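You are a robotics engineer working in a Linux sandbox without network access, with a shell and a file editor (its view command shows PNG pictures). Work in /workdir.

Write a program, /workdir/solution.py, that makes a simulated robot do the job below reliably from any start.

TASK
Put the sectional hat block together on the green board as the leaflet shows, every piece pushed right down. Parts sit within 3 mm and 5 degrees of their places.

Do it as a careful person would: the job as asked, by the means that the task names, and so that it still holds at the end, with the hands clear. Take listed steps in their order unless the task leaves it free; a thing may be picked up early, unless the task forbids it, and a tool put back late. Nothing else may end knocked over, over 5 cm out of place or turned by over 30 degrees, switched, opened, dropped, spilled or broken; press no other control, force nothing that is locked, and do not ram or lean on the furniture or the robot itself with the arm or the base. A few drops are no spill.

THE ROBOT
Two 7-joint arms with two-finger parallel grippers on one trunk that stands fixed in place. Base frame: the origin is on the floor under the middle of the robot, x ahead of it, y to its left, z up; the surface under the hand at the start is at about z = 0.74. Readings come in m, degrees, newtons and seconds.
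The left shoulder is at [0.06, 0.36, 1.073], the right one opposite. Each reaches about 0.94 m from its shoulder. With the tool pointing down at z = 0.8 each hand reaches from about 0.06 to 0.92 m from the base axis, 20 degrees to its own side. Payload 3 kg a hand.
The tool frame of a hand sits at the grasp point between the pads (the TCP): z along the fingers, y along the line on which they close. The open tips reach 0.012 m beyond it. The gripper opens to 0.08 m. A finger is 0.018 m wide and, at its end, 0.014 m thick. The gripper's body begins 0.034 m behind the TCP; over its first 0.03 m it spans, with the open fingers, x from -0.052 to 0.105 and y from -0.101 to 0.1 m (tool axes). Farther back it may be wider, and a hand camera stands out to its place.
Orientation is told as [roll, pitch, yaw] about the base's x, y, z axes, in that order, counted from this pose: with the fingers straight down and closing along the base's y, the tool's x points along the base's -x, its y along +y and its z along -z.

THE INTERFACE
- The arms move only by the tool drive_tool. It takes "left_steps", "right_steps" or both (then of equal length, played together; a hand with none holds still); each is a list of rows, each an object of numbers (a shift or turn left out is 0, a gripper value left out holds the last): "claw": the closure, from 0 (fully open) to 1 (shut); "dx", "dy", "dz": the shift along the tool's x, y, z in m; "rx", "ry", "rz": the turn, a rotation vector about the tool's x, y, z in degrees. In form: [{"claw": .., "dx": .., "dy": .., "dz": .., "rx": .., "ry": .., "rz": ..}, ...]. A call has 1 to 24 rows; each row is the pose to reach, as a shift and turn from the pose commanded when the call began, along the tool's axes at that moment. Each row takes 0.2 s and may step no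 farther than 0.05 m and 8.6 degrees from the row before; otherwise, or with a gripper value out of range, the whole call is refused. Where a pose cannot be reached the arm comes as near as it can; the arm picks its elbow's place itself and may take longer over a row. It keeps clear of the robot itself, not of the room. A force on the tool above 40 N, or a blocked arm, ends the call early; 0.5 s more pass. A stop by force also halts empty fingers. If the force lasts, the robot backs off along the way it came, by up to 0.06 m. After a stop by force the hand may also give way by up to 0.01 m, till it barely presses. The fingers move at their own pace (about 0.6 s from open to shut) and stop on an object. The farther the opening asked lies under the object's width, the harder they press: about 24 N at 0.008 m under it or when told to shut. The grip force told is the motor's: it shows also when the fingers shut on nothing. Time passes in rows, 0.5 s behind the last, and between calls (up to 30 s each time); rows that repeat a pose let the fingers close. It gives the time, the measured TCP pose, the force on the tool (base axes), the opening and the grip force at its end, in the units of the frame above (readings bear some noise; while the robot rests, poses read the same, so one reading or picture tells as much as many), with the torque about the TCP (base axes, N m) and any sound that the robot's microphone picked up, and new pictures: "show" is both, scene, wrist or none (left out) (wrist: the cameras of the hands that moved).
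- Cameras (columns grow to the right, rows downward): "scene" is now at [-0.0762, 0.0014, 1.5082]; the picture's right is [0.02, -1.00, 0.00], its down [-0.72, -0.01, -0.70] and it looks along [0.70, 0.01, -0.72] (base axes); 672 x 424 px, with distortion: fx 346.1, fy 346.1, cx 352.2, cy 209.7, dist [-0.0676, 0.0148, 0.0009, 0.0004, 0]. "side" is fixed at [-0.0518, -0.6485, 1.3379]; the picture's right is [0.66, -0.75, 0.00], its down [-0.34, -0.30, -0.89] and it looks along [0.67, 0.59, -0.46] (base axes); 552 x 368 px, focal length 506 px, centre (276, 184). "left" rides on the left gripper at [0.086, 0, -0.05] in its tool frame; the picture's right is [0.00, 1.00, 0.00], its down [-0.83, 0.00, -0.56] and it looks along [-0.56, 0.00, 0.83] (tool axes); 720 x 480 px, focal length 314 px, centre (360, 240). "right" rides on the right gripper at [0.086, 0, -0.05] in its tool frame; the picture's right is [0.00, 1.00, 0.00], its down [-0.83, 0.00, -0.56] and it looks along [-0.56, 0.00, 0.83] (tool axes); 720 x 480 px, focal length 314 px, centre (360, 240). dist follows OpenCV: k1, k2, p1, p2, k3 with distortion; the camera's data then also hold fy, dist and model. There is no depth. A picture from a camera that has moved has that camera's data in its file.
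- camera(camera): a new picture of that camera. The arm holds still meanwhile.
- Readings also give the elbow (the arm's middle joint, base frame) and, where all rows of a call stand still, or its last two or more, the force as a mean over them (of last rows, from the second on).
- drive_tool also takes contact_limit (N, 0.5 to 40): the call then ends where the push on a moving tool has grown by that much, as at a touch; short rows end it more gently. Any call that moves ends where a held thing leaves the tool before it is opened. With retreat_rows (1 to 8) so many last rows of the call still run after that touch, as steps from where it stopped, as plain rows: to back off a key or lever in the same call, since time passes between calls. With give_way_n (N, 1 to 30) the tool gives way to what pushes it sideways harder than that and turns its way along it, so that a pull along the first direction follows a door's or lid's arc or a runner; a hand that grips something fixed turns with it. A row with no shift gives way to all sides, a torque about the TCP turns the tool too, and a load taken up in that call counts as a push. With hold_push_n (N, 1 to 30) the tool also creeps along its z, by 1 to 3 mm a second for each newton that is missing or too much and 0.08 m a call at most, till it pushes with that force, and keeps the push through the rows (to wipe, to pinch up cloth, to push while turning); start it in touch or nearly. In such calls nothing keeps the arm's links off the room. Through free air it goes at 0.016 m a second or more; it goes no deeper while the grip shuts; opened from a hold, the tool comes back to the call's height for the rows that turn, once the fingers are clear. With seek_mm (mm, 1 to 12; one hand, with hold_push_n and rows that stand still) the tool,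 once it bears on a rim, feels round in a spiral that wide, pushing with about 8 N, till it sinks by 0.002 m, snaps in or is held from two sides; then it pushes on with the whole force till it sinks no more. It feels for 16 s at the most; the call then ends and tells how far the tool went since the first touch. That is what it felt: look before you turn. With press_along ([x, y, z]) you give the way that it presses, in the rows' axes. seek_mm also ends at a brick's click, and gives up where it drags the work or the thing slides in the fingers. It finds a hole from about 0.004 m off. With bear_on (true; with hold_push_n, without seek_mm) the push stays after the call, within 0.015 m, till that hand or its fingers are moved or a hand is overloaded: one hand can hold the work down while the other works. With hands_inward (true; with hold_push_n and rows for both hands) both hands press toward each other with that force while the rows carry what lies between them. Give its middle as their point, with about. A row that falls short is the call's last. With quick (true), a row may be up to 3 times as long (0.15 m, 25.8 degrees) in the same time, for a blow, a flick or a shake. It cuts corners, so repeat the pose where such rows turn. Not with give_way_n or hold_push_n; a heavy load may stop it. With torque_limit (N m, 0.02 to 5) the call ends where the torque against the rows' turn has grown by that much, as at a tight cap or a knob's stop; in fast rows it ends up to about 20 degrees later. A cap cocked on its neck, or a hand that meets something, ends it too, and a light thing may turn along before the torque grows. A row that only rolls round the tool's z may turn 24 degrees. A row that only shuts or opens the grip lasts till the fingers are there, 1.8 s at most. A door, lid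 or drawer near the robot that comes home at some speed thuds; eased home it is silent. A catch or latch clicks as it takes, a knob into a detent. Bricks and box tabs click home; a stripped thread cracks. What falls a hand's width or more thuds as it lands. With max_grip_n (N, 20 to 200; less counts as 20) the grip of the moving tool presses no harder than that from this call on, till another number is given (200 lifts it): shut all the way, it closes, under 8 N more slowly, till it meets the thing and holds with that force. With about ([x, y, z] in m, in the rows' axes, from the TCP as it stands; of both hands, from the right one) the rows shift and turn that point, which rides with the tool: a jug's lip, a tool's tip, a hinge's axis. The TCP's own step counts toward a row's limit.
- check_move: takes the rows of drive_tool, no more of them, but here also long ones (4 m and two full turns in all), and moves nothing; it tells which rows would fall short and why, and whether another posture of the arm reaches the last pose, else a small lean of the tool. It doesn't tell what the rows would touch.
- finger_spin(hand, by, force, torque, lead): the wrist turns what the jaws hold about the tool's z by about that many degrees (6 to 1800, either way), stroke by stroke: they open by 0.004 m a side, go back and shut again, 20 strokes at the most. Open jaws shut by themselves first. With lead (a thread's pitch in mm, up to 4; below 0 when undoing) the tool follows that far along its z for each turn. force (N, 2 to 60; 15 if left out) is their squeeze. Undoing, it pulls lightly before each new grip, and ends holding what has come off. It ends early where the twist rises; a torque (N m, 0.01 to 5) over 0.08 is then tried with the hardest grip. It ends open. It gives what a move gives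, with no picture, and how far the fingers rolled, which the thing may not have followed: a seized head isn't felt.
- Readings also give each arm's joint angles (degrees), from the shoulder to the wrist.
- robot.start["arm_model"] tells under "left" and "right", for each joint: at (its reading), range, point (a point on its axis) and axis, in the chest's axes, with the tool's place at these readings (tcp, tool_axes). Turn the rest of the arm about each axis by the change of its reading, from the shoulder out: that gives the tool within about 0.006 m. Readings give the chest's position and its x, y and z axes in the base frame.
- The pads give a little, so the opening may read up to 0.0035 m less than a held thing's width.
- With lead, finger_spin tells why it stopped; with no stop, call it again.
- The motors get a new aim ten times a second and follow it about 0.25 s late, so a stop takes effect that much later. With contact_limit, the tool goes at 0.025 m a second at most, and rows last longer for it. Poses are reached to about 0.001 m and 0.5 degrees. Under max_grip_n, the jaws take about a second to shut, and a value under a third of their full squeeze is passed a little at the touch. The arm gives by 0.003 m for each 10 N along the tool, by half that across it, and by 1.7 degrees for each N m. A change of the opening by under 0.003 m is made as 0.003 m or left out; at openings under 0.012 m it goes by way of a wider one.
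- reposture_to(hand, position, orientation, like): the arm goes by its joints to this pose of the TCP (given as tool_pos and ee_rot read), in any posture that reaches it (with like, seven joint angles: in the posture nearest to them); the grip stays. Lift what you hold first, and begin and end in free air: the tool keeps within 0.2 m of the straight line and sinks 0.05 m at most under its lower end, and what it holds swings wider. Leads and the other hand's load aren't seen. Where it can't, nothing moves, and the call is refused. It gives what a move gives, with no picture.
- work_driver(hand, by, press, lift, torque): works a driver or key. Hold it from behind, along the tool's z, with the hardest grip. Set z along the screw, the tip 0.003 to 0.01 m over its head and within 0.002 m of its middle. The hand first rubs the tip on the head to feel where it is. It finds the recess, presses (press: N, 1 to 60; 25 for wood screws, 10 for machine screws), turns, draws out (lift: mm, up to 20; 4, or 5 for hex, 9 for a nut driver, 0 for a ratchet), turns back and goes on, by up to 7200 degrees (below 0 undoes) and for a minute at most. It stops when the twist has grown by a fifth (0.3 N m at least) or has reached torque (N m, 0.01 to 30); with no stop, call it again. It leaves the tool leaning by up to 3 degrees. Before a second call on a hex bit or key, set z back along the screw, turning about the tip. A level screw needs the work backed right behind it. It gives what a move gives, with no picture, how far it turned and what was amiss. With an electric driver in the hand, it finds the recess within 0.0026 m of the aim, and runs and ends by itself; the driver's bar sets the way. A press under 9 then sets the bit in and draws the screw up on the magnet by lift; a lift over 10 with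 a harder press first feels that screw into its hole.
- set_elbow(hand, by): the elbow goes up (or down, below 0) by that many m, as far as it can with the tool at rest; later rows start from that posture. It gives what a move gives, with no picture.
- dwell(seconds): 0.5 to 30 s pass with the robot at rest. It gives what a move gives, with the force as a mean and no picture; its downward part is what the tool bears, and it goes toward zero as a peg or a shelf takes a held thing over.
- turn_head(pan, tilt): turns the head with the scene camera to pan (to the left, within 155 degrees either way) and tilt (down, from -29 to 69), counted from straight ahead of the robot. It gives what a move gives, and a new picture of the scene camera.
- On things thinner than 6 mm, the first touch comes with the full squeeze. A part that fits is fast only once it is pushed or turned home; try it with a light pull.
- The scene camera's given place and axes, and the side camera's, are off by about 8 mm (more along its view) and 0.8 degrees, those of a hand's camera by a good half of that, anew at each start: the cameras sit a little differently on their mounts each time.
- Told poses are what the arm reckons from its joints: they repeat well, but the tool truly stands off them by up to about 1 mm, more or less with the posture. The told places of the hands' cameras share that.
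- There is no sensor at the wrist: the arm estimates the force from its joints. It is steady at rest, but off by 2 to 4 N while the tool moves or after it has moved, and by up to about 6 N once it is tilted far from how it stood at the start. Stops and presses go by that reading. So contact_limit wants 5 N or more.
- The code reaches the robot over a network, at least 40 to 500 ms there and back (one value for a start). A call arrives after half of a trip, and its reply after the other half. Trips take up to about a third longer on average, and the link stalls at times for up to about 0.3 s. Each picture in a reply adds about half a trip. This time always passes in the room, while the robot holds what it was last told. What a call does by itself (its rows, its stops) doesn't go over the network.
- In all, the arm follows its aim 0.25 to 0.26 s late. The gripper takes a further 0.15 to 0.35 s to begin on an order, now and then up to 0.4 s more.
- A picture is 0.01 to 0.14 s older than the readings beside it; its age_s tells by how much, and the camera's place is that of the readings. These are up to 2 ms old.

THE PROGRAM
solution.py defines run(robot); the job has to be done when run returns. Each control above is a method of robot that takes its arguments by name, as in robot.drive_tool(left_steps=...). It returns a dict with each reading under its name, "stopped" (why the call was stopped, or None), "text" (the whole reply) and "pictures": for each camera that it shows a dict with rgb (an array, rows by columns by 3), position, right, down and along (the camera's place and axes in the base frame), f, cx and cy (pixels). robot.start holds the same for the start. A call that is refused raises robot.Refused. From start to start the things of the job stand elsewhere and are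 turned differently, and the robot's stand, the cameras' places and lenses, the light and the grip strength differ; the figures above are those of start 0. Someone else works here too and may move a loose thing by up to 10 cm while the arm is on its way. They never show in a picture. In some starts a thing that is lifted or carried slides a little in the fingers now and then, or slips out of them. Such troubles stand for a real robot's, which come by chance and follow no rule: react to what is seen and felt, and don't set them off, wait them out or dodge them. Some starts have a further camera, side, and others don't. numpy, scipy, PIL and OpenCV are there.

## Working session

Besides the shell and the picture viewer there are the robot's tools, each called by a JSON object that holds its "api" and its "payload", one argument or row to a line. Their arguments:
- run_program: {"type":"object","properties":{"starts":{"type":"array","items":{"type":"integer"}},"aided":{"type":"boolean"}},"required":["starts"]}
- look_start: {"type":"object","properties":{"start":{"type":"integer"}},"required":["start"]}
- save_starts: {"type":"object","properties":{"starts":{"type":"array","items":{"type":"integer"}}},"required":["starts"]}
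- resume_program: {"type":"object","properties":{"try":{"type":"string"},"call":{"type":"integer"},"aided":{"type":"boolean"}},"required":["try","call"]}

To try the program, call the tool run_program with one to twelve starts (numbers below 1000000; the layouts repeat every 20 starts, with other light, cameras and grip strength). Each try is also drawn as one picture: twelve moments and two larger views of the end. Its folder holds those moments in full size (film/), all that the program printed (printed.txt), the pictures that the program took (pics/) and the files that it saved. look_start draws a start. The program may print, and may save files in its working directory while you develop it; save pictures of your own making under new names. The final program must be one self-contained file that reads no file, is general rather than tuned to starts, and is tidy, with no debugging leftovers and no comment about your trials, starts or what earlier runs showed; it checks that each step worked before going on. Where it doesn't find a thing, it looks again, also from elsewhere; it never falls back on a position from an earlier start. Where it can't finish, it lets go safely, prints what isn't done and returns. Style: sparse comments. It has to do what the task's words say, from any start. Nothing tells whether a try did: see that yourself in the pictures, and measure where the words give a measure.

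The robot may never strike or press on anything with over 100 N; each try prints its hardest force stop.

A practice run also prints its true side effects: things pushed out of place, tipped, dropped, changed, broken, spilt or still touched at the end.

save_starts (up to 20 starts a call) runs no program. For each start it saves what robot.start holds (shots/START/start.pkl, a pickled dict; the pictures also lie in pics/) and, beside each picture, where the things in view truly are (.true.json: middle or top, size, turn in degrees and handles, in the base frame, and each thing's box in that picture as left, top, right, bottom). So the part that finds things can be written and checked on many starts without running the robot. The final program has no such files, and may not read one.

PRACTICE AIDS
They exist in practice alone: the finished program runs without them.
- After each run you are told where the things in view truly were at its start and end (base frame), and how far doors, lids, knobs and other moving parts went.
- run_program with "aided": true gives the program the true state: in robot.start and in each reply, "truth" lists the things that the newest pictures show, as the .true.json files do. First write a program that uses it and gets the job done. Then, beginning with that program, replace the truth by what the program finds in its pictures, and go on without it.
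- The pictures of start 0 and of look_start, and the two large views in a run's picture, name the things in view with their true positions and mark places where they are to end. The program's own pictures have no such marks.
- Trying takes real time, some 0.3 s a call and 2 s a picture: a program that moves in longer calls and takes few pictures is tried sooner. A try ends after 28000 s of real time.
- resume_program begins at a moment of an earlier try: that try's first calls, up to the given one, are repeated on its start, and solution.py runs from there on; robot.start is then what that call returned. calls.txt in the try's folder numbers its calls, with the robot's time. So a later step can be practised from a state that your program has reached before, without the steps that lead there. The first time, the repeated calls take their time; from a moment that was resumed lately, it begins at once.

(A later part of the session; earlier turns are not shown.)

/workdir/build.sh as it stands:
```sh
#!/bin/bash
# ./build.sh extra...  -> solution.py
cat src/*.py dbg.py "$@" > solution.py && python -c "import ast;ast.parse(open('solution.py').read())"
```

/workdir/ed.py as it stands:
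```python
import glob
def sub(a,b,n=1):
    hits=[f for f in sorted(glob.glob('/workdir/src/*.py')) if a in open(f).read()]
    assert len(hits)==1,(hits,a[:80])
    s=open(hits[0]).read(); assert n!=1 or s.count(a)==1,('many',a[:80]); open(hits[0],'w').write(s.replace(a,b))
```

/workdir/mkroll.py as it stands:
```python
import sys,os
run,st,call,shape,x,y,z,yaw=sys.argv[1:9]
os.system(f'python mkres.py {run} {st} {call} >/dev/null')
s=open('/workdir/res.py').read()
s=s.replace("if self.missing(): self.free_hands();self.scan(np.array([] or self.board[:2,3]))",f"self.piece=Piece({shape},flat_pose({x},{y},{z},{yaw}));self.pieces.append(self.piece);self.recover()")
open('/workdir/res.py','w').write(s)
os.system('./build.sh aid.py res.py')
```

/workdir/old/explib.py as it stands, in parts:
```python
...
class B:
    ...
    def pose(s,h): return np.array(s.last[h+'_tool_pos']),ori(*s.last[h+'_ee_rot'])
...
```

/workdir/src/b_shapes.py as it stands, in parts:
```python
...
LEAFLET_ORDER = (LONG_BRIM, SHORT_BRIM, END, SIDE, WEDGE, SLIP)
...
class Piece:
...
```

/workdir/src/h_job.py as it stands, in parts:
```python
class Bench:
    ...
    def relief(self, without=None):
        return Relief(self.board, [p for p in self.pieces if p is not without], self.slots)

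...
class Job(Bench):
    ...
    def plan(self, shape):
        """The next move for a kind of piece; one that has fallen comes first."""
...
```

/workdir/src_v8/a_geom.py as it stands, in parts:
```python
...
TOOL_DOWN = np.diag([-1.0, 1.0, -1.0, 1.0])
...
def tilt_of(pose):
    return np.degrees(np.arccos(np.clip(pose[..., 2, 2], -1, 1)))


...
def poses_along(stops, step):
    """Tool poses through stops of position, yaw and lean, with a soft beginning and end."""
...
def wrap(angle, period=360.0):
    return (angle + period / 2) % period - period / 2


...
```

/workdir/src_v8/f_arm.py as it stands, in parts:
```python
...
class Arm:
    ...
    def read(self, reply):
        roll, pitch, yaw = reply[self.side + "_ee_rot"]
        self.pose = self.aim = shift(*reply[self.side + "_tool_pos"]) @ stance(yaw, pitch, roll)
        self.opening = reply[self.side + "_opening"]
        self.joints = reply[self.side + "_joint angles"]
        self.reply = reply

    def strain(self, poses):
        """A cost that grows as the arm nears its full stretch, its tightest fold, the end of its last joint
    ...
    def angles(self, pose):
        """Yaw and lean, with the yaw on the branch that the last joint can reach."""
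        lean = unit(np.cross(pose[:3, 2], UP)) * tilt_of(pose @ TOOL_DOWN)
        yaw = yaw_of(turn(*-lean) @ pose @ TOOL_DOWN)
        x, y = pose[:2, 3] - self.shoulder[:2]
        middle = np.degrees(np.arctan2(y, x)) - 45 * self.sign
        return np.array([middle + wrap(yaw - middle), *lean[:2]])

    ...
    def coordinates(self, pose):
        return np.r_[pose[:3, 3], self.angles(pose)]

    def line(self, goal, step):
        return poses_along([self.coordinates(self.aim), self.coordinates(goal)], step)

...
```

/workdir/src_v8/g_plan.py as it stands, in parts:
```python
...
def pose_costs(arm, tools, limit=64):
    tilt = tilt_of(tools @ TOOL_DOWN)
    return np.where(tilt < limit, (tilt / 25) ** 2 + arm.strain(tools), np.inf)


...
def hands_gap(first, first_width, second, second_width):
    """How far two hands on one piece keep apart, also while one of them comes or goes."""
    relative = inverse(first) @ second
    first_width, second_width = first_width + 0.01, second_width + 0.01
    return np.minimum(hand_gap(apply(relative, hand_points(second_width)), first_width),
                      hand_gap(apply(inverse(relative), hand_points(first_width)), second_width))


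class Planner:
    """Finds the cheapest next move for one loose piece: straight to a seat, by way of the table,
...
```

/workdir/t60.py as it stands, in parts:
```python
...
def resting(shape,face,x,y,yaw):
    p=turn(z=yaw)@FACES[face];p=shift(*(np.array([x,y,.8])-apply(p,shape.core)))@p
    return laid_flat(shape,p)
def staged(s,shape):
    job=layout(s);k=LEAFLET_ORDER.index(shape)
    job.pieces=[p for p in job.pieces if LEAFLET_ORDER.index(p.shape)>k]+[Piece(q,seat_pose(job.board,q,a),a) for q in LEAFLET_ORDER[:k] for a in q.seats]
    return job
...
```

```bash
cd /workdir && cat > e12.py <<'EOF'
from ed import sub
sub('''        return poses_along([self.coordinates(self.aim), self.coordinates(goal)], step)
''','''        first, last = self.coordinates(self.aim), self.coordinates(goal)
        last[3] = first[3] + wrap(last[3] - first[3])
        return poses_along([first, last], step)
''')
EOF
PYTHONPATH=. python e12.py; grep -n "\.move(\|\.go(\|\.line(" src/*.py | cut -c1-150; sed -n '/^def poses_along/,/^def /p;/^def leaning/,/^def /p' src/a_geom.py
cat > t71.py <<'EOF'
import glob,re,numpy as np
rows=[]
for f in glob.glob('runs/05[1-5]*/joints.txt'):
    for l in open(f):
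        a=[eval(x) for x in re.findall(r'\[[^\]]*\]',l)]
        rows.append((f[5:17],l.split()[2],*a))
q=np.array([r[4] for r in rows]);print(len(q))
for t in (0,5,10,15,20,25): print(t,(q[:,5]<t).sum(),sorted({r[0] for r in rows if r[4][5]<t}) if t<15 else '')
EOF
python t71.py; python - <<'EOF'
import pickle
s=pickle.load(open('/workdir/shots/0/start.pkl','rb'))
for k,v in s['arm_model']['right'].items(): print(k,v)
EOF
```

```text
src/f_arm.py:106:            if not self.drive(self.line(goal, step), opening, **options):
src/f_arm.py:113:        if not self.move(goal, step, opening, **options):
src/f_arm.py:137:                self.move(moved(self.pose, max(1.0 - self.pose[2, 3], 0) * UP))
src/f_arm.py:153:        self.move(spot)
src/f_arm.py:156:        self.move(self.rest)
src/f_arm.py:159:        self.go(shift(z=height) @ self.aim, 0.015)
src/f_arm.py:200:        self.move(shift(z=-0.015) @ tool, 0.004, contact_limit=6)
src/f_arm.py:204:            self.drive(self.line(moved(self.pose, offset - GIVE * push * UP), step))
src/f_arm.py:206:            self.drive(self.line(moved(self.aim, offset), step), 0, hold_push_n=push, press_along=self.downward())
src/h_job.py:56:            arm.move(moved(arm.pose, max(1.04 - arm.pose[2, 3], 0) * UP))
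src/h_job.py:57:            arm.move(arm.rest)
src/h_job.py:181:            arm.go(moved(pose @ tool, (back + extra) * away))
src/h_job.py:202:        arm.go(moved(tool, offset), opening=width + finger_room(skew))
src/h_job.py:204:        arm.go(tool, 0.005, contact_limit=12)
src/h_job.py:277:            taker.go(moved(tools[grasp], 0.06 * away), 0.015)
src/h_job.py:284:            free.go(free.aim @ shift(z=-0.1), 0.01)
src/h_job.py:307:            arm.go(tool)
src/h_job.py:320:            arm.go(way[0] @ grip, 0.01)
src/h_job.py:378:        arm.move(moved(arm.pose, -height * UP), 0.005, contact_limit=10)
src/h_job.py:393:        arm.move(shift(z=-0.003) @ tool, 0.004, contact_limit=15)
src/h_job.py:504:                arm.go(moved(arm.aim, (TABLE_Z + 0.13 - arm.pose[2, 3]) * away / away[2]), 0.015)
def leaning(yaw, x, y):
    """Tool orientation as a yaw and then a lean about the base's level axes."""
    return turn(x, y) @ stance(yaw)


def apply(pose, points):
def poses_along(stops, step):
    """Tool poses through stops of position, yaw and lean, with a soft beginning and end."""
    legs = np.diff(stops, axis=0)
    rows = np.maximum(np.linalg.norm(legs[:, :3], axis=1) / step, np.linalg.norm(legs[:, 3:], axis=1) / 7)
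    rows = np.r_[0, np.cumsum(rows + 1e-9)]
    count = int(rows[-1]) + 1
    marks = np.r_[0.4, np.arange(1, count), count - 0.4, count] if count > 2 else np.arange(count) + 1.0
    columns = [np.interp(marks * rows[-1] / count, rows, column) for column in np.transpose(stops)]
    return [shift(*row[:3]) @ leaning(*row[3:]) for row in zip(*columns)]


def wrap(angle, period=360.0):
8091
0 110 ['051_start152', '051_start153', '051_start158', '052_start163', '053_start161', '053_start165', '053_start169', '053_start179', '054_start175', '055_start131']
5 142 ['051_start150', '051_start152', '051_start153', '051_start158', '051_start159', '052_start163', '053_start161', '053_start165', '053_start169', '053_start179', '054_start175', '055_start131']
10 216 ['051_start150', '051_start152', '051_start153', '051_start154', '051_start155', '051_start156', '051_start158', '051_start159', '052_start163', '052_start173', '053_start161', '053_start165', '053_start169', '053_start175', '053_start179', '054_start175', '055_start131']
15 352 
20 546 
25 968 
at [1.65, -20.75, 1.08, 149.51, 0.52, 51.24, 2.33]
range [[-164.0, 164.0], [-99.0, 99.0], [-164.0, 164.0], [6.0, 174.0], [-164.0, 164.0], [-33.0, 179.0], [-209.0, 119.0]]
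point [[0.06, -0.36, 0.0], [0.06, -0.36, 0.0], [-0.0519, -0.3632, 0.2955], [0.0252, -0.3594, 0.3247], [0.3759, -0.3443, 0.1486], [0.3759, -0.3443, 0.1486], [0.4638, -0.3407, 0.0416]]
axis [[0.0, 0.0, 1.0], [-0.0288, 0.9996, 0.0], [-0.3541, -0.0102, 0.9351], [-0.0465, 0.9989, -0.0067], [0.779, 0.0321, -0.6262], [-0.0408, 0.9992, 0.0004], [-0.0001, 0.0004, -1.0]]
slides [False, False, False, False, False, False, False]
tcp [0.4638, -0.3406, -0.0584]
tool_axes [[-1.0, -0.0002, 0.0001], [-0.0002, 1.0, 0.0004], [-0.0001, 0.0004, -1.0]]
```

```bash
cd /workdir && cat > t72.py <<'EOF'
exec(open('t60.py').read().split("if __name__=='__main__' and")[0])
def spin(arm,pose):
    a=arm.angles(pose);x,y=pose[:2,3]-arm.shoulder[:2]
    return '%s spin%4.0f lean%3.0f st%.1f'%(arm.side[0],a[0]-np.degrees(np.arctan2(y,x))+45*arm.sign,np.hypot(*a[1:]),arm.strain(pose))
s=int(sys.argv[1]);rng=np.random.default_rng(1)
for k,faces in ((0,('down','x-')),(1,('down','x+')),(2,('down','x-')),(3,('down','x-')),(4,('down',)),(5,('x+',))):
  if str(k) not in sys.argv[2]: continue
  shape=LEAFLET_ORDER[k];job=staged(s,shape)
  for face in faces:
    for spot in ((-.22,-.02),(-.22,.25),(-.22,-.3)):
        yaw=rng.uniform(0,360)
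        p=Piece(shape,resting(shape,face,*(job.board[:2,3]+spot),yaw));job.pieces.append(p)
        pl=Planner(job.arms,job.board,job.relief(p),p).plan(shape.seats[rng.integers(len(shape.seats))])
        job.pieces.remove(p)
        if pl.air is None: print(shape.name,face,'direct',round(pl.cost));continue
        G=shape.grasps[pl.grasp];e=pl.ending
        tools=pl.air@shape.grasps;gaps=hands_gap(pl.air@G,shape.widths[pl.grasp],tools,shape.widths)
        c=e.costs+pose_costs(e.arm,tools,85)+np.maximum(.01-gaps,0)/.002;c[(gaps<-.001)|(tools[:,1,2]*e.arm.sign>0)]=np.inf;b=c.argmin()
        print(shape.name[:11],face,'%.0f'%pl.cost,'| pick',spin(pl.arm,p.pose@G),'| give',spin(pl.arm,pl.air@G),'| take',spin(e.arm,tools[b]),'| end',spin(e.arm,e.goal@shape.grasps[b]),flush=True)
EOF
timeout 570 python t72.py 0 012345
```

```text
long brim p down 33 | pick r spin  20 lean 18 st0.0 | give r spin  19 lean 64 st0.0 | take l spin   9 lean 64 st0.0 | end l spin   5 lean 36 st0.0
long brim p down 33 | pick r spin-132 lean 18 st0.1 | give r spin  19 lean 64 st0.0 | take l spin   9 lean 64 st0.0 | end l spin   5 lean 36 st0.0
long brim p down 38 | pick r spin-164 lean 30 st1.4 | give r spin  -3 lean 61 st0.0 | take l spin 176 lean 61 st1.9 | end l spin  -2 lean 30 st0.0
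long brim p x- 27 | pick r spin -25 lean 13 st0.0 | give r spin  93 lean 47 st0.1 | take l spin -61 lean 50 st0.0 | end l spin   2 lean 12 st0.0
long brim p x- 27 | pick r spin 105 lean 13 st0.0 | give r spin  93 lean 47 st0.1 | take l spin -61 lean 50 st0.0 | end l spin   2 lean 12 st0.0
long brim p x- 27 | pick r spin  52 lean 21 st0.0 | give r spin  83 lean 49 st0.0 | take l spin -65 lean 49 st0.0 | end l spin   2 lean 12 st0.0
short brim  down 34 | pick r spin  25 lean 36 st0.0 | give r spin  19 lean 58 st0.0 | take l spin  20 lean 58 st0.0 | end l spin  86 lean 30 st0.0
short brim  down 34 | pick l spin 146 lean 36 st0.0 | give l spin -19 lean 58 st0.0 | take r spin -20 lean 58 st0.0 | end r spin  79 lean 30 st0.5
short brim  down 37 | pick r spin 139 lean 18 st1.6 | give r spin -33 lean 65 st0.0 | take l spin -18 lean 65 st0.0 | end l spin-130 lean 36 st0.2Traceback (most recent call last):
  File "/workdir/t72.py", line 15, in <module>
    if pl.air is None: print(shape.name,face,'direct',round(pl.cost));continue
                                                      ~~~~~^^^^^^^^^
OverflowError: cannot convert float infinity to integer
```

```bash
cd /workdir && cat > e13.py <<'EOF'
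from ed import sub
sub('''def pose_costs(arm, tools, limit=64):
    tilt = tilt_of(tools @ TOOL_DOWN)
    return np.where(tilt < limit, (tilt / 25) ** 2 + arm.strain(tools), np.inf)
''','''def pose_costs(arm, tools, limit=64, caution=1):
    tilt = tilt_of(tools @ TOOL_DOWN)
    return np.where(tilt < limit, (tilt / 25) ** 2 + caution * arm.strain(tools), np.inf)
''')
sub('''pose_costs(arm, poses @ tool, 74)''','''pose_costs(arm, poses @ tool, limit=74, caution=8)''')
sub('''plan.ending.costs + pose_costs(taker, tools, 85) + np.maximum(0.01 - gaps, 0) / 0.002''','''plan.ending.costs + pose_costs(taker, tools, limit=85, caution=8) + np.maximum(0.01 - gaps, 0) / 0.002''')
EOF
PYTHONPATH=. python e13.py; sed -i "s/'direct',round(pl.cost))/'direct','%.0f'%pl.cost)/; s/pose_costs(e.arm,tools,85)/pose_costs(e.arm,tools,85,8)/" t72.py; (timeout 570 python t72.py 0 01 > tmp/a.txt &) ; timeout 560 python t72.py 15 2345; cat tmp/a.txt
```

```text
crown end p down 32 | pick l spin  -3 lean 24 st0.0 | give l spin  -2 lean 66 st0.0 | take r spin   2 lean 66 st0.0 | end r spin 110 lean 24 st0.0
crown end p down 33 | pick l spin  18 lean 18 st0.0 | give l spin 163 lean 69 st0.0 | take r spin -14 lean 69 st0.0 | end r spin 110 lean 24 st0.0
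crown end p down 33 | pick r spin  17 lean 18 st0.0 | give r spin-163 lean 69 st0.0 | take l spin  14 lean 69 st0.0 | end l spin-113 lean 24 st0.0
crown end p x- 51 | pick l spin -32 lean 48 st0.0 | give l spin -76 lean 54 st0.0 | take r spin  77 lean 54 st0.0 | end r spin   6 lean 24 st0.0
crown end p x- 44 | pick l spin -94 lean 48 st0.0 | give l spin 105 lean 54 st0.0 | take r spin -44 lean 54 st0.0 | end r spin -78 lean 24 st0.0
crown end p x- 45 | pick r spin  49 lean 48 st0.0 | give r spin  76 lean 54 st0.0 | take l spin -77 lean 54 st0.0 | end l spin  67 lean 24 st0.0
crown side  down 31 | pick r spin  17 lean 48 st0.0 | give r spin-148 lean 54 st0.0 | take l spin  29 lean 54 st0.0 | end l spin -17 lean 24 st0.0
crown side  down 30 | pick l spin -20 lean 48 st0.0 | give l spin  -2 lean 57 st0.0 | take r spin   2 lean 57 st0.0 | end r spin  15 lean 18 st0.0
crown side  down 31 | pick r spin -26 lean 42 st0.0 | give r spin -29 lean 57 st0.0 | take l spin 148 lean 57 st0.0 | end l spin -21 lean 24 st0.1
crown side piece x- direct 13
crown side piece x- direct 12
crown side piece x- direct 14
crown wedge down 33 | pick l spin -24 lean 42 st0.0 | give l spin  -2 lean 54 st0.0 | take r spin   2 lean 48 st0.0 | end r spin 106 lean 36 st0.0
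crown wedge down 33 | pick l spin -30 lean 42 st0.0 | give l spin  -2 lean 54 st0.0 | take r spin   2 lean 48 st0.0 | end r spin 106 lean 36 st0.0
crown wedge down 33 | pick r spin-145 lean 42 st0.0 | give r spin   2 lean 54 st0.0 | take l spin  -2 lean 48 st0.0 | end l spin-108 lean 36 st0.0
sizing slip x+ 45 | pick r spin -72 lean  0 st0.0 | give r spin -99 lean 45 st0.0 | take l spin -90 lean 45 st0.0 | end l spin-108 lean 12 st0.0
sizing slip x+ 46 | pick l spin -41 lean  0 st0.0 | give l spin -86 lean 45 st0.0 | take r spin -72 lean 45 st0.0 | end r spin 102 lean 12 st0.0
sizing slip x+ 48 | pick r spin  21 lean  0 st0.0 | give r spin  81 lean 45 st0.0 | take l spin -90 lean 45 st0.0 | end l spin-108 lean 12 st0.0
long brim p down 33 | pick r spin  20 lean 18 st0.0 | give r spin  19 lean 64 st0.0 | take l spin   9 lean 64 st0.0 | end l spin   5 lean 36 st0.0
long brim p down 33 | pick r spin-132 lean 18 st0.1 | give r spin  19 lean 64 st0.0 | take l spin   9 lean 64 st0.0 | end l spin   5 lean 36 st0.0
long brim p down 39 | pick r spin-164 lean 30 st1.4 | give r spin  58 lean 61 st0.0 | take l spin-123 lean 61 st0.0 | end l spin  -2 lean 30 st0.0
long brim p x- 27 | pick r spin -24 lean 21 st0.0 | give r spin  83 lean 49 st0.0 | take l spin -65 lean 49 st0.0 | end l spin   2 lean 12 st0.0
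```

```bash
cd /workdir && python mkroll.py 43 131 66 LONG_BRIM .6067 -.0295 .836 180; echo ok
```

```text
ok
```

{"api": "resume_program", "payload": {
  "try": "043_start131",
  "call": 66
}}

```text
start 131: the program ran to its end; ended at 1098 s after 489 calls; force stops 0; side effects: none; picture: runs/056_start131/film.png
truly, at the start (base frame, m): long brim piece middle [0.69, 0.17, 0.752], turned 0.0 degrees; short brim piece middle [0.69, 0.25, 0.752], turned 90.0 degrees; crown end piece middle [0.642, -0.231, 0.777], turned -86.0 degrees; crown side piece middle [0.777, -0.264, 0.777], turned -93.0 degrees; sizing slip middle [0.621, -0.417, 0.782], turned -82.0 degrees; long brim piece middle [0.69, 0.33, 0.752], turned 0.0 degrees; short brim piece middle [0.631, 0.414, 0.752], turned 91.0 degrees; crown end piece middle [0.498, -0.334, 0.777], turned 86.0 degrees; crown side piece middle [0.708, -0.338, 0.777], turned -155.0 degrees; sizing slip middle [0.626, -0.452, 0.782], turned -82.0 degrees; crown wedge middle [0.655, -0.521, 0.777], turned 146.0 degrees; slip holder middle [0.624, -0.434, 0.751], turned -82.0 degrees
truly, at the end (base frame, m): long brim piece middle [0.606, -0.03, 0.77], turned 90.0 degrees; short brim piece middle [0.692, -0.126, 0.77], turned -90.0 degrees; crown end piece middle [0.692, 0.029, 0.795], turned 90.0 degrees; crown side piece middle [0.645, -0.029, 0.795], turned 90.0 degrees; sizing slip middle [0.691, -0.003, 0.795], turned 90.0 degrees; long brim piece middle [0.778, -0.03, 0.77], turned -90.0 degrees; short brim piece middle [0.692, 0.067, 0.77], turned 90.0 degrees; crown end piece middle [0.692, -0.089, 0.795], turned -90.0 degrees; crown side piece middle [0.739, -0.029, 0.795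], turned -90.0 degrees; sizing slip middle [0.69, -0.056, 0.795], turned -90.0 degrees; crown wedge middle [0.693, -0.029, 0.795], turned 90.0 degrees; yellow felt flower middle [0.605, 0.53, 0.746], turned -67.0 degrees; slip holder middle [0.624, -0.434, 0.751], turned -82.0 degrees; red felt flower middle [0.605, 0.615, 0.746], turned -90.0 degrees; blue felt flower middle [0.69, 0.53, 0.746], turned -21.0 degrees; pink felt flower middle [0.69, 0.615, 0.746], turned -44.0 degrees
Looking again: the long brim piece is no longer in its place.
Looking again: the crown side piece slipped out of the fingers.
Looking again: the crown wedge slipped out of the fingers.
The hat block is together.
```

```bash
cd /workdir && grep -v "pre \[\|held \[" runs/056_start131/log.txt | sed -n 1,32p | cut -c1-190; grep -n "==\|TROUBLE\|found" runs/056_start131/log.txt | sed -n '5,40p' | cut -c1-170
```

```text
[70]    short: right hand out of reach, approached as far as the arm can: row 1
[73]    short: right hand out of reach, approached as far as the arm can: row 1
[76]    short: right hand out of reach, approached as far as the arm can: row 1
[81]   found long brim piece (493.0 -29.3 739.6) yaw 3.6 tilt -0.0 0.0 0.86 none
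[81]   roll (606.7 -29.5 836.0) yaw 180.0 tilt 0.0 0.0 now (493.0 -29.3 763.6) yaw -144.1 tilt 50.1 172.9 -1.0
[81] == long brim piece seat 180 left cost 33.1 G [8, -22, 8] ax 0 tool [-76, 17, 4] skew 0 AIR (411.7 13.3 867.7) yaw -0.9 tilt 98.6 11.2 from (493.0 -29.3 763.6) yaw -144.1 tilt 50.1 172.9
[83]    short: right hand out of reach, approached as far as the arm can: row 1
[88] TROUBLE the long brim piece is no longer in its place 
[95]    short: right hand out of reach, approached as far as the arm can: row 1
[98]    short: right hand out of reach, approached as far as the arm can: row 1
[103]   found long brim piece (492.7 32.5 739.7) yaw 3.3 tilt -0.0 -0.0 0.86 none
[103]   roll (493.0 -29.3 763.6) yaw -144.1 tilt 50.1 172.9 now (492.7 32.5 763.7) yaw 61.7 tilt 157.1 -87.8 -1.0
[103] == long brim piece seat 180 left cost 33.1 G [8, -22, 8] ax 0 tool [-77, 17, 4] skew 0 AIR (411.7 13.3 867.7) yaw -0.9 tilt 98.6 11.2 from (492.7 32.5 763.7) yaw 61.7 tilt 157.1 -87.8
[114]   shut [0.0, 0.1, 0.6, 0.0, 0.0, -0.2] 0.9 0.0405
[117]    short: left hand out of reach, approached as far as the arm can: row 1
[118]   hand over 10.3 gap 13.2 [99. 64. -0.]
[126]   shut [0.1, 0.0, -0.0, -0.2, 0.3, -0.1] 0.63 0.0407
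[129]    short: left hand out of reach, approached as far as the arm can: row 6 (row 6: joint 5, 6 at its end (1 is at the shoulder); short by 0.011 m and 2.0 degrees)
[130]    short: left hand out of reach, approached as far as the arm can: row 1
[131]    short: left hand out of reach, approached as far as the arm can: row 1 (row 1: joint 5, 6 at its end (1 is at the shoulder); short by 0.008 m and 2.0 degrees)
[132]    short: left hand out of reach, approached as far as the arm can: row 1
[133]    short: left hand out of reach, approached as far as the arm can: row 1 (row 1: joint 5, 6, 7 at its end (1 is at the shoulder); short by 0.008 m and 2.0 degrees)
[134]    short: left hand out of reach, approached as far as the arm can: row 1
[135]    short: left hand out of reach, approached as far as the arm can: row 1 (row 1: joint 5, 6, 7 at its end (1 is at the shoulder); short by 0.008 m and 2.0 degrees)
[136]    short: left hand out of reach, approached as far as the arm can: row 1
[137]    short: left hand out of reach, approached as far as the arm can: row 2 (row 2: joint 5, 6, 7 at its end (1 is at the shoulder); short by 0.015 m and 1.0 degrees)
[138]    short: left hand out of reach, approached as far as the arm can: row 1 (row 1: joint 5, 6, 7 at its end (1 is at the shoulder); short by 0.005 m and 0.0 degrees)
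[139]    short: left hand out of reach, approached as far as the arm can: row 1 (row 1: joint 5, 6, 7 at its end (1 is at the shoulder); short by 0.026 m and 1.0 degrees)
[144]    short: right hand out of reach, approached as far as the arm can: row 1
[145]   board [0.5, -0.2, 0.3, 0.0, -0.0, -0.1] 0.88
[147]   down early 0.0 [-0.4, -0.2, -0.0, -0.0, 0.1, 0.0] F [-1.0, -0.6, 0.0] open 40.7 t 322
[153]   press 0.4 F [-4.0, -2.6, 8.3] open 0.0 t 333
15:[103] == long brim piece seat 180 left cost 33.1 G [8, -22, 8] ax 0 tool [-77, 17, 4] skew 0 AIR (411.7 13.3 867.7) yaw -0.9 tilt 98.6 11.2 from (492.7 32.5 763.7) yaw
42:[156] == long brim piece seat 0 left cost 5.4 G [-2, 53, 16] ax 0 tool [25, 5, -11] skew 0  from (689.8 330.2 739.9) yaw 89.8 tilt 0.0 -0.0
53:[183] == short brim piece seat 90 left cost 0.0 G [12, 0, 16] ax 0 tool [1, 0, 0] skew 0  from (631.3 414.3 740.0) yaw 91.2 tilt -0.0 -0.0
62:[208] == short brim piece seat -90 left cost 3.1 G [10, -19, 19] ax 0 tool [-13, 1, 6] skew 0  from (689.4 249.9 739.9) yaw 89.8 tilt -0.0 0.0
73:[236] == crown end piece seat 90 right cost 0.2 G [0, 0, 52] ax 0 tool [5, 0, 0] skew 0  from (641.1 -231.1 740.2) yaw -85.5 tilt -0.0 -0.0
83:[265] == crown end piece seat -90 right cost 0.2 G [0, 0, 52] ax 0 tool [-4, 0, 0] skew 0  from (496.8 -334.4 740.2) yaw 86.4 tilt -0.0 -0.0
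93:[292] == crown side piece seat 0 right cost 0.0 G [2, 0, 52] ax 0 tool [25, 0, 0] skew 0  from (707.1 -336.8 740.1) yaw -64.5 tilt 0.0 0.0
102:[318] == crown side piece seat None right cost 5.1 G [1, 0, 52] ax 1 tool [-2, 0, 0] skew 0  from (774.9 -263.1 740.1) yaw -2.4 tilt 0.0 0.0
107:[332] TROUBLE the crown side piece slipped out of the fingers 
108:[343]   found crown side piece (523.6 -187.0 762.9) yaw 11.3 tilt -90.0 -0.0 0.84 none
109:[343] == crown side piece seat None left cost 12.4 G [2, -8, 52] ax 0 tool [-79, -29, -6] skew 0  from (523.6 -187.0 762.9) yaw 11.3 tilt -90.0 -0.0
118:[370] == crown side piece seat 180 right cost 0.0 G [2, 0, 52] ax 0 tool [180, 0, 0] skew 0  from (471.6 -30.4 740.0) yaw -90.0 tilt 0.0 0.0
135:[407] == crown wedge seat None right cost 9.4 G [0, 0, 57] ax 0 tool [-33, 0, 0] skew 0  from (655.2 -521.2 740.0) yaw -123.2 tilt 0.0 0.0
141:[426] == crown wedge seat 0 right cost 4.3 G [0, 0, 74] ax 1 tool [0, 0, 6] skew 0  from (471.6 -30.4 740.0) yaw 0.0 tilt 0.0 0.0
146:[439] TROUBLE the crown wedge slipped out of the fingers 
147:[449]   found crown wedge (448.5 -88.9 757.7) yaw 162.2 tilt 0.0 85.4 0.81 none
148:[449] == crown wedge seat 0 right cost 12.2 G [0, 0, 77] ax 1 tool [162, -17, -53] skew 0  from (448.5 -88.9 757.7) yaw 162.2 tilt 0.0 85.4
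165:[483] == sizing slip seat 90 right cost 3.6 G [0, 0, 76] ax 0 tool [8, 0, 0] skew 0  from (620.9 -416.5 745.0) yaw -81.9 tilt -0.0 -0.0
176:[517] == sizing slip seat -90 right cost 3.7 G [0, -15, 76] ax 0 tool [8, 0, 0] skew 0  from (625.9 -452.1 745.0) yaw -81.8 tilt -0.0 0.0
```

```bash
cd /workdir && awk '$1>=108 && $1<=146' runs/056_start131/joints.txt | cut -c1-120
```

```text
108 drive l [500, 54, 795] [0, 18, -77] [22, 32, 15, 118, -27, 49, -20] el [269, 251, 1299]
110 drive l [499, 54, 789] [0, 18, -77] [22, 33, 15, 117, -27, 48, -20] el [272, 250, 1296]
111 drive l [499, 54, 789] [0, 18, -77] [22, 33, 15, 117, -27, 48, -20] el [271, 250, 1296]
112 drive l [500, 54, 756] [0, 18, -77] [23, 37, 14, 116, -29, 45, -18] el [286, 241, 1277]
113 drive l [500, 54, 756] [0, 18, -77] [23, 37, 14, 116, -29, 45, -18] el [286, 241, 1277]
115 drive l [500, 54, 801] [0, 18, -77] [22, 31, 16, 118, -26, 49, -20] el [266, 252, 1302]
116 drive l [418, 10, 844] [-33, -58, -53] [-48, 75, 65, 150, -8, -11, -73] el [326, 543, 1121]
117 set_e l [418, 10, 844] [-33, -58, -53] [-24, 57, 38, 135, -84, -32, 10] el [355, 437, 1190]
119 drive r [424, -100, 938] [-18, -62, 109] [28, -2, -9, 152, 93, 58, -156] el [130, -337, 1391]
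120 drive r [425, -64, 921] [-18, -62, 110] [31, 4, -7, 149, 99, 56, -158] el [152, -317, 1383]
122 drive r [423, -52, 917] [-18, -62, 111] [32, 5, -6, 148, 100, 56, -159] el [156, -311, 1381]
123 drive r [423, -52, 917] [-18, -62, 111] [32, 5, -6, 148, 100, 56, -159] el [156, -311, 1381]
124 drive r [423, -8, 895] [-18, -62, 111] [34, 11, -2, 144, 107, 54, -162] el [178, -284, 1368]
125 drive r [424, -8, 895] [-18, -62, 111] [34, 11, -2, 144, 107, 54, -162] el [178, -284, 1368]
127 drive l [418, 10, 843] [-32, -58, -53] [-24, 57, 38, 135, -83, -32, 9] el [355, 437, 1190]
128 drive l [418, 100, 888] [-32, -58, -53] [-45, 54, 47, 135, -117, -30, 37] el [307, 522, 1213]
129 drive l [397, 226, 931] [-31, -30, -39] [-69, 36, 70, 136, -164, -33, 115] el [206, 529, 1311]
130 set_e l [397, 225, 931] [-31, -30, -39] [-69, 36, 70, 136, -164, -33, 115] el [207, 528, 1311]
131 drive l [396, 228, 931] [-31, -30, -39] [-70, 35, 70, 136, -163, -33, 115] el [203, 527, 1314]
132 set_e l [396, 228, 931] [-31, -30, -39] [-70, 35, 70, 136, -163, -33, 115] el [203, 527, 1314]
133 drive l [395, 232, 932] [-30, -29, -38] [-71, 34, 70, 137, -163, -33, 116] el [200, 523, 1319]
134 set_e l [395, 232, 932] [-30, -29, -38] [-71, 34, 70, 137, -163, -33, 116] el [200, 523, 1319]
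135 drive l [394, 235, 932] [-30, -28, -37] [-71, 33, 70, 137, -162, -33, 116] el [196, 521, 1322]
136 set_e l [394, 235, 932] [-30, -28, -37] [-71, 33, 70, 137, -162, -33, 116] el [196, 521, 1322]
137 drive l [393, 234, 939] [-30, -29, -37] [-74, 33, 73, 138, -164, -33, 118] el [191, 522, 1324]
138 drive l [392, 234, 943] [-30, -29, -37] [-74, 33, 74, 138, -163, -33, 118] el [187, 521, 1327]
139 drive l [392, 233, 946] [-29, -29, -37] [-75, 32, 75, 138, -162, -33, 117] el [184, 520, 1329]
140 repos l [360, 480, 1020] [0, 0, 0] [-28, -38, 7, 162, 5, 56, -26] el [-51, 290, 1372]
142 drive r [516, -37, 841] [49, -2, 7] [33, 25, -7, 127, 85, 48, -54] el [238, -256, 1326]
143 drive r [601, -63, 816] [-1, 36, -75] [38, 37, -18, 109, 65, 52, 49] el [274, -224, 1279]
144 set_e r [600, -64, 815] [0, 36, -75] [20, 35, 2, 111, 54, 44, 54] el [293, -271, 1284]
146 drive r [602, -63, 816] [-1, 36, -75] [21, 35, 2, 110, 53, 45, 55] el [292, -269, 1284]
```

View /workdir/runs/056_start131/film.png

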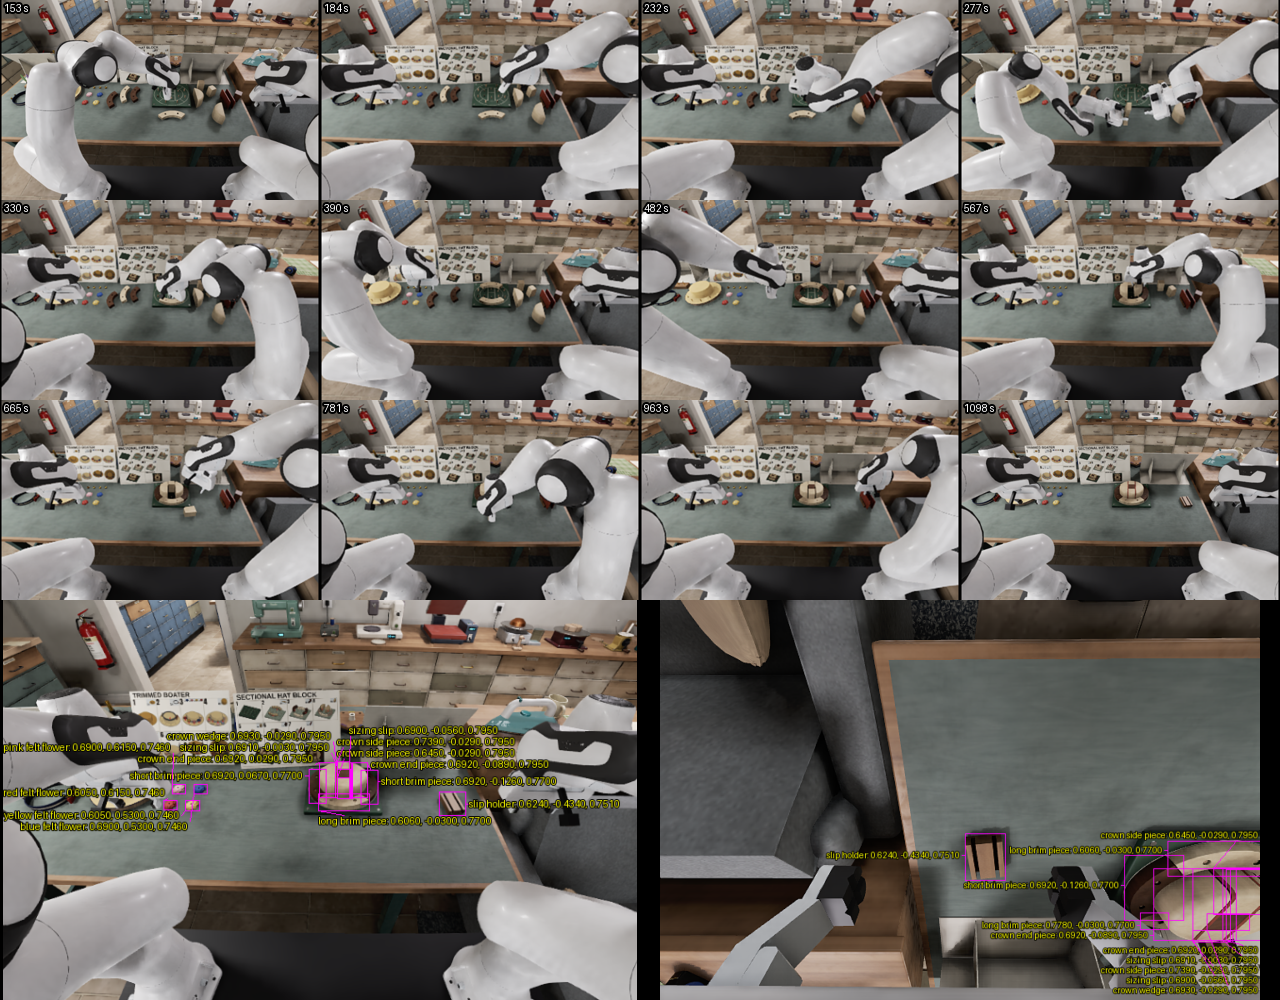

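```bash
cd /workdir && cp -r src src_v9 && cat > e14.py <<'EOF'
from ed import sub
sub('''            for batch in np.array_split(poses, len(poses) // 24 + 1):
''','''            lean = np.linalg.norm(stops[-1][4:] - stops[0][4:])
            for batch in np.array_split(poses, max(len(poses) // 24 + 1, int(lean / 20))):
''')
EOF
PYTHONPATH=. python e14.py; python mkroll.py 53 175 65 LONG_BRIM .6496 .0204 .85 -178.9; echo ok
```

```text
ok
```

{"api": "resume_program", "payload": {
  "try": "053_start175",
  "call": 65
}}

```text
start 175: the program ran to its end; ended at 1006 s after 403 calls; force stops 0; side effects: none; picture: runs/057_start175/film.png
truly, at the start (base frame, m): long brim piece middle [0.733, 0.213, 0.752], turned -2.0 degrees; short brim piece middle [0.74, 0.3, 0.752], turned 90.0 degrees; crown end piece middle [0.639, -0.178, 0.777], turned -111.0 degrees; crown side piece middle [0.789, -0.176, 0.777], turned -71.0 degrees; sizing slip middle [0.715, -0.402, 0.782], turned -67.0 degrees; long brim piece middle [0.74, 0.38, 0.752], turned 0.0 degrees; short brim piece middle [0.637, 0.478, 0.752], turned 81.0 degrees; crown end piece middle [0.64, -0.287, 0.777], turned -91.0 degrees; crown side piece middle [0.825, -0.355, 0.777], turned -90.0 degrees; sizing slip middle [0.729, -0.435, 0.782], turned -67.0 degrees; crown wedge middle [0.757, -0.287, 0.777], turned -73.0 degrees; slip holder middle [0.722, -0.418, 0.751], turned -67.0 degrees
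truly, at the end (base frame, m): long brim piece middle [0.827, 0.02, 0.77], turned -90.0 degrees; short brim piece middle [0.742, -0.078, 0.77], turned -90.0 degrees; crown end piece middle [0.742, 0.079, 0.795], turned 90.0 degrees; crown side piece middle [0.695, 0.021, 0.795], turned 90.0 degrees; sizing slip middle [0.742, 0.047, 0.795], turned 90.0 degrees; long brim piece middle [0.656, 0.02, 0.77], turned 90.0 degrees; short brim piece middle [0.742, 0.117, 0.77], turned 90.0 degrees; crown end piece middle [0.742, -0.039, 0.795], turned -90.0 degrees; crown side piece middle [0.789, 0.021, 0.795], turned -90.0 degrees; sizing slip middle [0.744, -0.006, 0.795], turned -90.0 degrees; crown wedge middle [0.742, 0.021, 0.795], turned 90.0 degrees; yellow felt flower middle [0.655, 0.58, 0.746], turned -67.0 degrees; red felt flower middle [0.655, 0.665, 0.746], turned -90.0 degrees
truly, parts that move: iron heat dial turns from 0 (shut) to 270 (open) degrees: 0 at the start, 0 to 0 on the way, 0 at the end
Looking again: the crown wedge is no longer in its place.
The hat block is together.
```

```bash
cd /workdir && sed -n 1,22p runs/057_start175/log.txt | cut -c1-170; awk '$1>=84 && $1<=122' runs/057_start175/joints.txt | cut -c1-110
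```

```text
[75]   found long brim piece (510.5 20.3 739.8) yaw -12.4 tilt -0.0 0.0 0.82 none
[75]   roll (649.6 20.4 850.0) yaw -178.9 tilt 0.0 0.0 now (510.5 20.3 763.8) yaw -130.7 tilt 92.3 154.5 -1.0
[75] == long brim piece seat 0 right cost 38.3 G [10, 0, 8] ax 0 tool [78, 6, -1] skew 0 AIR (428.7 -20.5 850.2) yaw 146.1 tilt 95.3 36.9 from (510.5 20.3 763.8) yaw -130
[78]    short: right hand out of reach, approached as far as the arm can: row 1
[80]   pre [0.3, -1.4, 0.1, 0.0, -0.0, 0.6] 0.73
[82]   pre [0.5, -1.8, 0.2, 0.0, -0.0, 0.8] 0.74
[87]   shut [-0.2, -0.1, -0.0, -0.0, -0.1, 0.4] 0.83 0.0408
[90]    short: right hand out of reach, approached as far as the arm can: row 1
[92]    short: right hand out of reach, approached as far as the arm can: row 1
[94]   held [-0.0, 0.1, 0.0, 0.1, 0.0, 0.1] 0.64 [4.2, 0.3, -0.5, 0.3, -0.0, 2.0] 0.65 
[94]   hand over 14.3 gap 8.8 [ 80. -76.  20.]
[99]   pre [0.6, -0.2, 0.2, 0.1, 0.4, -0.2] 0.76
[104]   shut [-0.3, -0.2, 0.8, 0.1, 0.0, 0.2] 0.68 0.0408
[110]    short: right hand out of reach, approached as far as the arm can: row 1
[111]   held [0.0, -0.0, 0.0, -0.2, -0.0, -0.4] 0.77 [0.0, -0.0, -0.0, -0.2, -0.0, -0.5] 0.77 
[115]   held [-0.2, -0.0, 0.1, -0.1, 0.0, -0.1] 0.65 [-0.2, -0.0, 0.1, -0.1, 0.0, -0.1] 0.65 
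[115]   board [0.6, -0.8, 0.4, -0.0, 0.0, 0.1] 0.83
[117]   down early 0.0 [0.1, -0.8, -0.3, -0.1, -0.0, -0.0] F [0.0, -2.7, 1.8] open 40.8 t 267
[123]   press 0.2 F [-3.2, -0.7, 6.2] open 0.0 t 279
[126]   inspect [-1.0, 0.1, 0.0, -0.0, -0.0, 0.6] 0.84
[126] == long brim piece seat 180 left cost 0.8 G [9, 11, 16] ax 0 tool [-175, 0, 0] skew 0  from (739.5 380.2 739.9) yaw 90.2 tilt 0.0 -0.0
[129]   pre [0.0, -0.3, -0.1, 0.0, 0.0, 0.1] 0.75
84 drive r [521, 20, 786] [0, -6, 77] [16, 36, 21, 119, -20, 24, -26] el [291, -261, 1281]
85 drive r [522, 20, 755] [0, -6, 77] [18, 41, 19, 117, -22, 22, -24] el [303, -251, 1262]
86 drive r [521, 20, 755] [0, -6, 77] [19, 40, 18, 117, -22, 21, -24] el [302, -251, 1263]
88 drive r [521, 20, 776] [0, -6, 77] [17, 38, 20, 118, -21, 23, -24] el [294, -257, 1276]
89 drive r [508, -20, 805] [23, -17, 19] [-6, 36, 39, 136, 5, -4, -4] el [303, -334, 1290]
90 set_e r [508, -19, 805] [23, -17, 20] [10, 31, 31, 129, 61, 3, -50] el [274, -279, 1306]
91 drive r [525, -14, 842] [54, 34, -37] [-23, 43, 55, 125, 112, 19, -41] el [316, -397, 1273]
92 set_e r [525, -13, 842] [54, 34, -37] [6, 28, 24, 128, 115, 37, -30] el [270, -305, 1317]
93 drive r [422, -12, 845] [49, 62, -52] [-1, 23, 31, 145, 130, 54, -18] el [250, -321, 1336]
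95 drive l [385, 362, 986] [-19, 15, 22] [-4, -27, -7, 159, 22, 60, 2] el [-11, 364, 1392]
96 drive l [416, 220, 948] [-26, 49, 43] [6, -6, -5, 151, 58, 68, 16] el [111, 362, 1396]
97 drive l [444, 102, 915] [19, 78, 95] [9, 17, 1, 139, 81, 81, 28] el [228, 332, 1352]
98 drive l [434, 64, 906] [19, 78, 95] [12, 18, 4, 139, 86, 78, 28] el [231, 319, 1348]
100 drive l [430, 55, 904] [21, 78, 97] [13, 18, 4, 139, 87, 78, 28] el [232, 315, 1347]
101 drive l [430, 55, 904] [22, 78, 97] [13, 18, 4, 139, 87, 78, 28] el [232, 315, 1347]
102 drive l [418, 7, 895] [20, 78, 96] [16, 20, 8, 138, 93, 74, 26] el [237, 298, 1340]
103 drive l [418, 7, 895] [18, 78, 95] [16, 20, 8, 138, 93, 74, 26] el [237, 298, 1341]
105 drive r [422, -12, 845] [49, 62, -52] [-1, 23, 31, 145, 130, 54, -18] el [250, -321, 1336]
106 drive r [397, -103, 876] [49, 62, -52] [-9, 8, 28, 159, 119, 62, -11] el [183, -341, 1375]
107 drive r [386, -221, 921] [41, 30, -45] [-13, -19, 23, 168, 90, 50, -8] el [36, -321, 1396]
108 drive r [372, -363, 976] [22, 4, -25] [-27, -37, 18, 168, 42, 55, -13] el [-43, -278, 1372]
109 drive r [360, -479, 1020] [0, 0, 0] [-38, -39, 17, 162, 12, 57, -32] el [-35, -255, 1367]
110 set_e r [360, -480, 1020] [0, 0, 0] [-27, -38, 6, 162, 4, 56, -25] el [-52, -292, 1372]
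112 drive l [522, 39, 832] [-49, 12, 4] [21, 26, 4, 126, 83, 45, -37] el [258, 276, 1319]
113 drive l [640, 74, 829] [0, -24, -65] [31, 33, -4, 114, 52, 21, -84] el [270, 239, 1292]
114 drive l [825, 74, 812] [0, -24, -65] [25, 63, -11, 63, 39, 43, -70] el [355, 239, 1143]
116 drive l [825, 74, 812] [0, -24, -65] [25, 63, -11, 62, 39, 43, -70] el [356, 239, 1142]
117 drive l [825, 72, 774] [0, -24, -65] [24, 68, -9, 59, 39, 42, -71] el [361, 240, 1114]
118 drive l [825, 73, 773] [0, -24, -65] [24, 68, -9, 59, 40, 42, -71] el [361, 240, 1114]
119 drive l [825, 74, 807] [0, -24, -65] [24, 64, -10, 62, 39, 43, -70] el [357, 241, 1138]
120 drive l [825, 74, 815] [0, -24, -65] [24, 63, -10, 63, 38, 43, -70] el [356, 241, 1144]
121 drive l [832, 24, 823] [0, -24, -35] [37, 67, -22, 60, 39, 35, -32] el [336, 193, 1127]
122 drive l [832, 24, 823] [0, -24, -35] [37, 67, -22, 60, 39, 35, -32] el [335, 193, 1127]
```

```bash
cd /workdir && cp -r src src_v10 && sed -i 's/^SEED=3/SEED=4/' inject.py && ./build.sh aid.py inject.py
```

```text
(no output)
```

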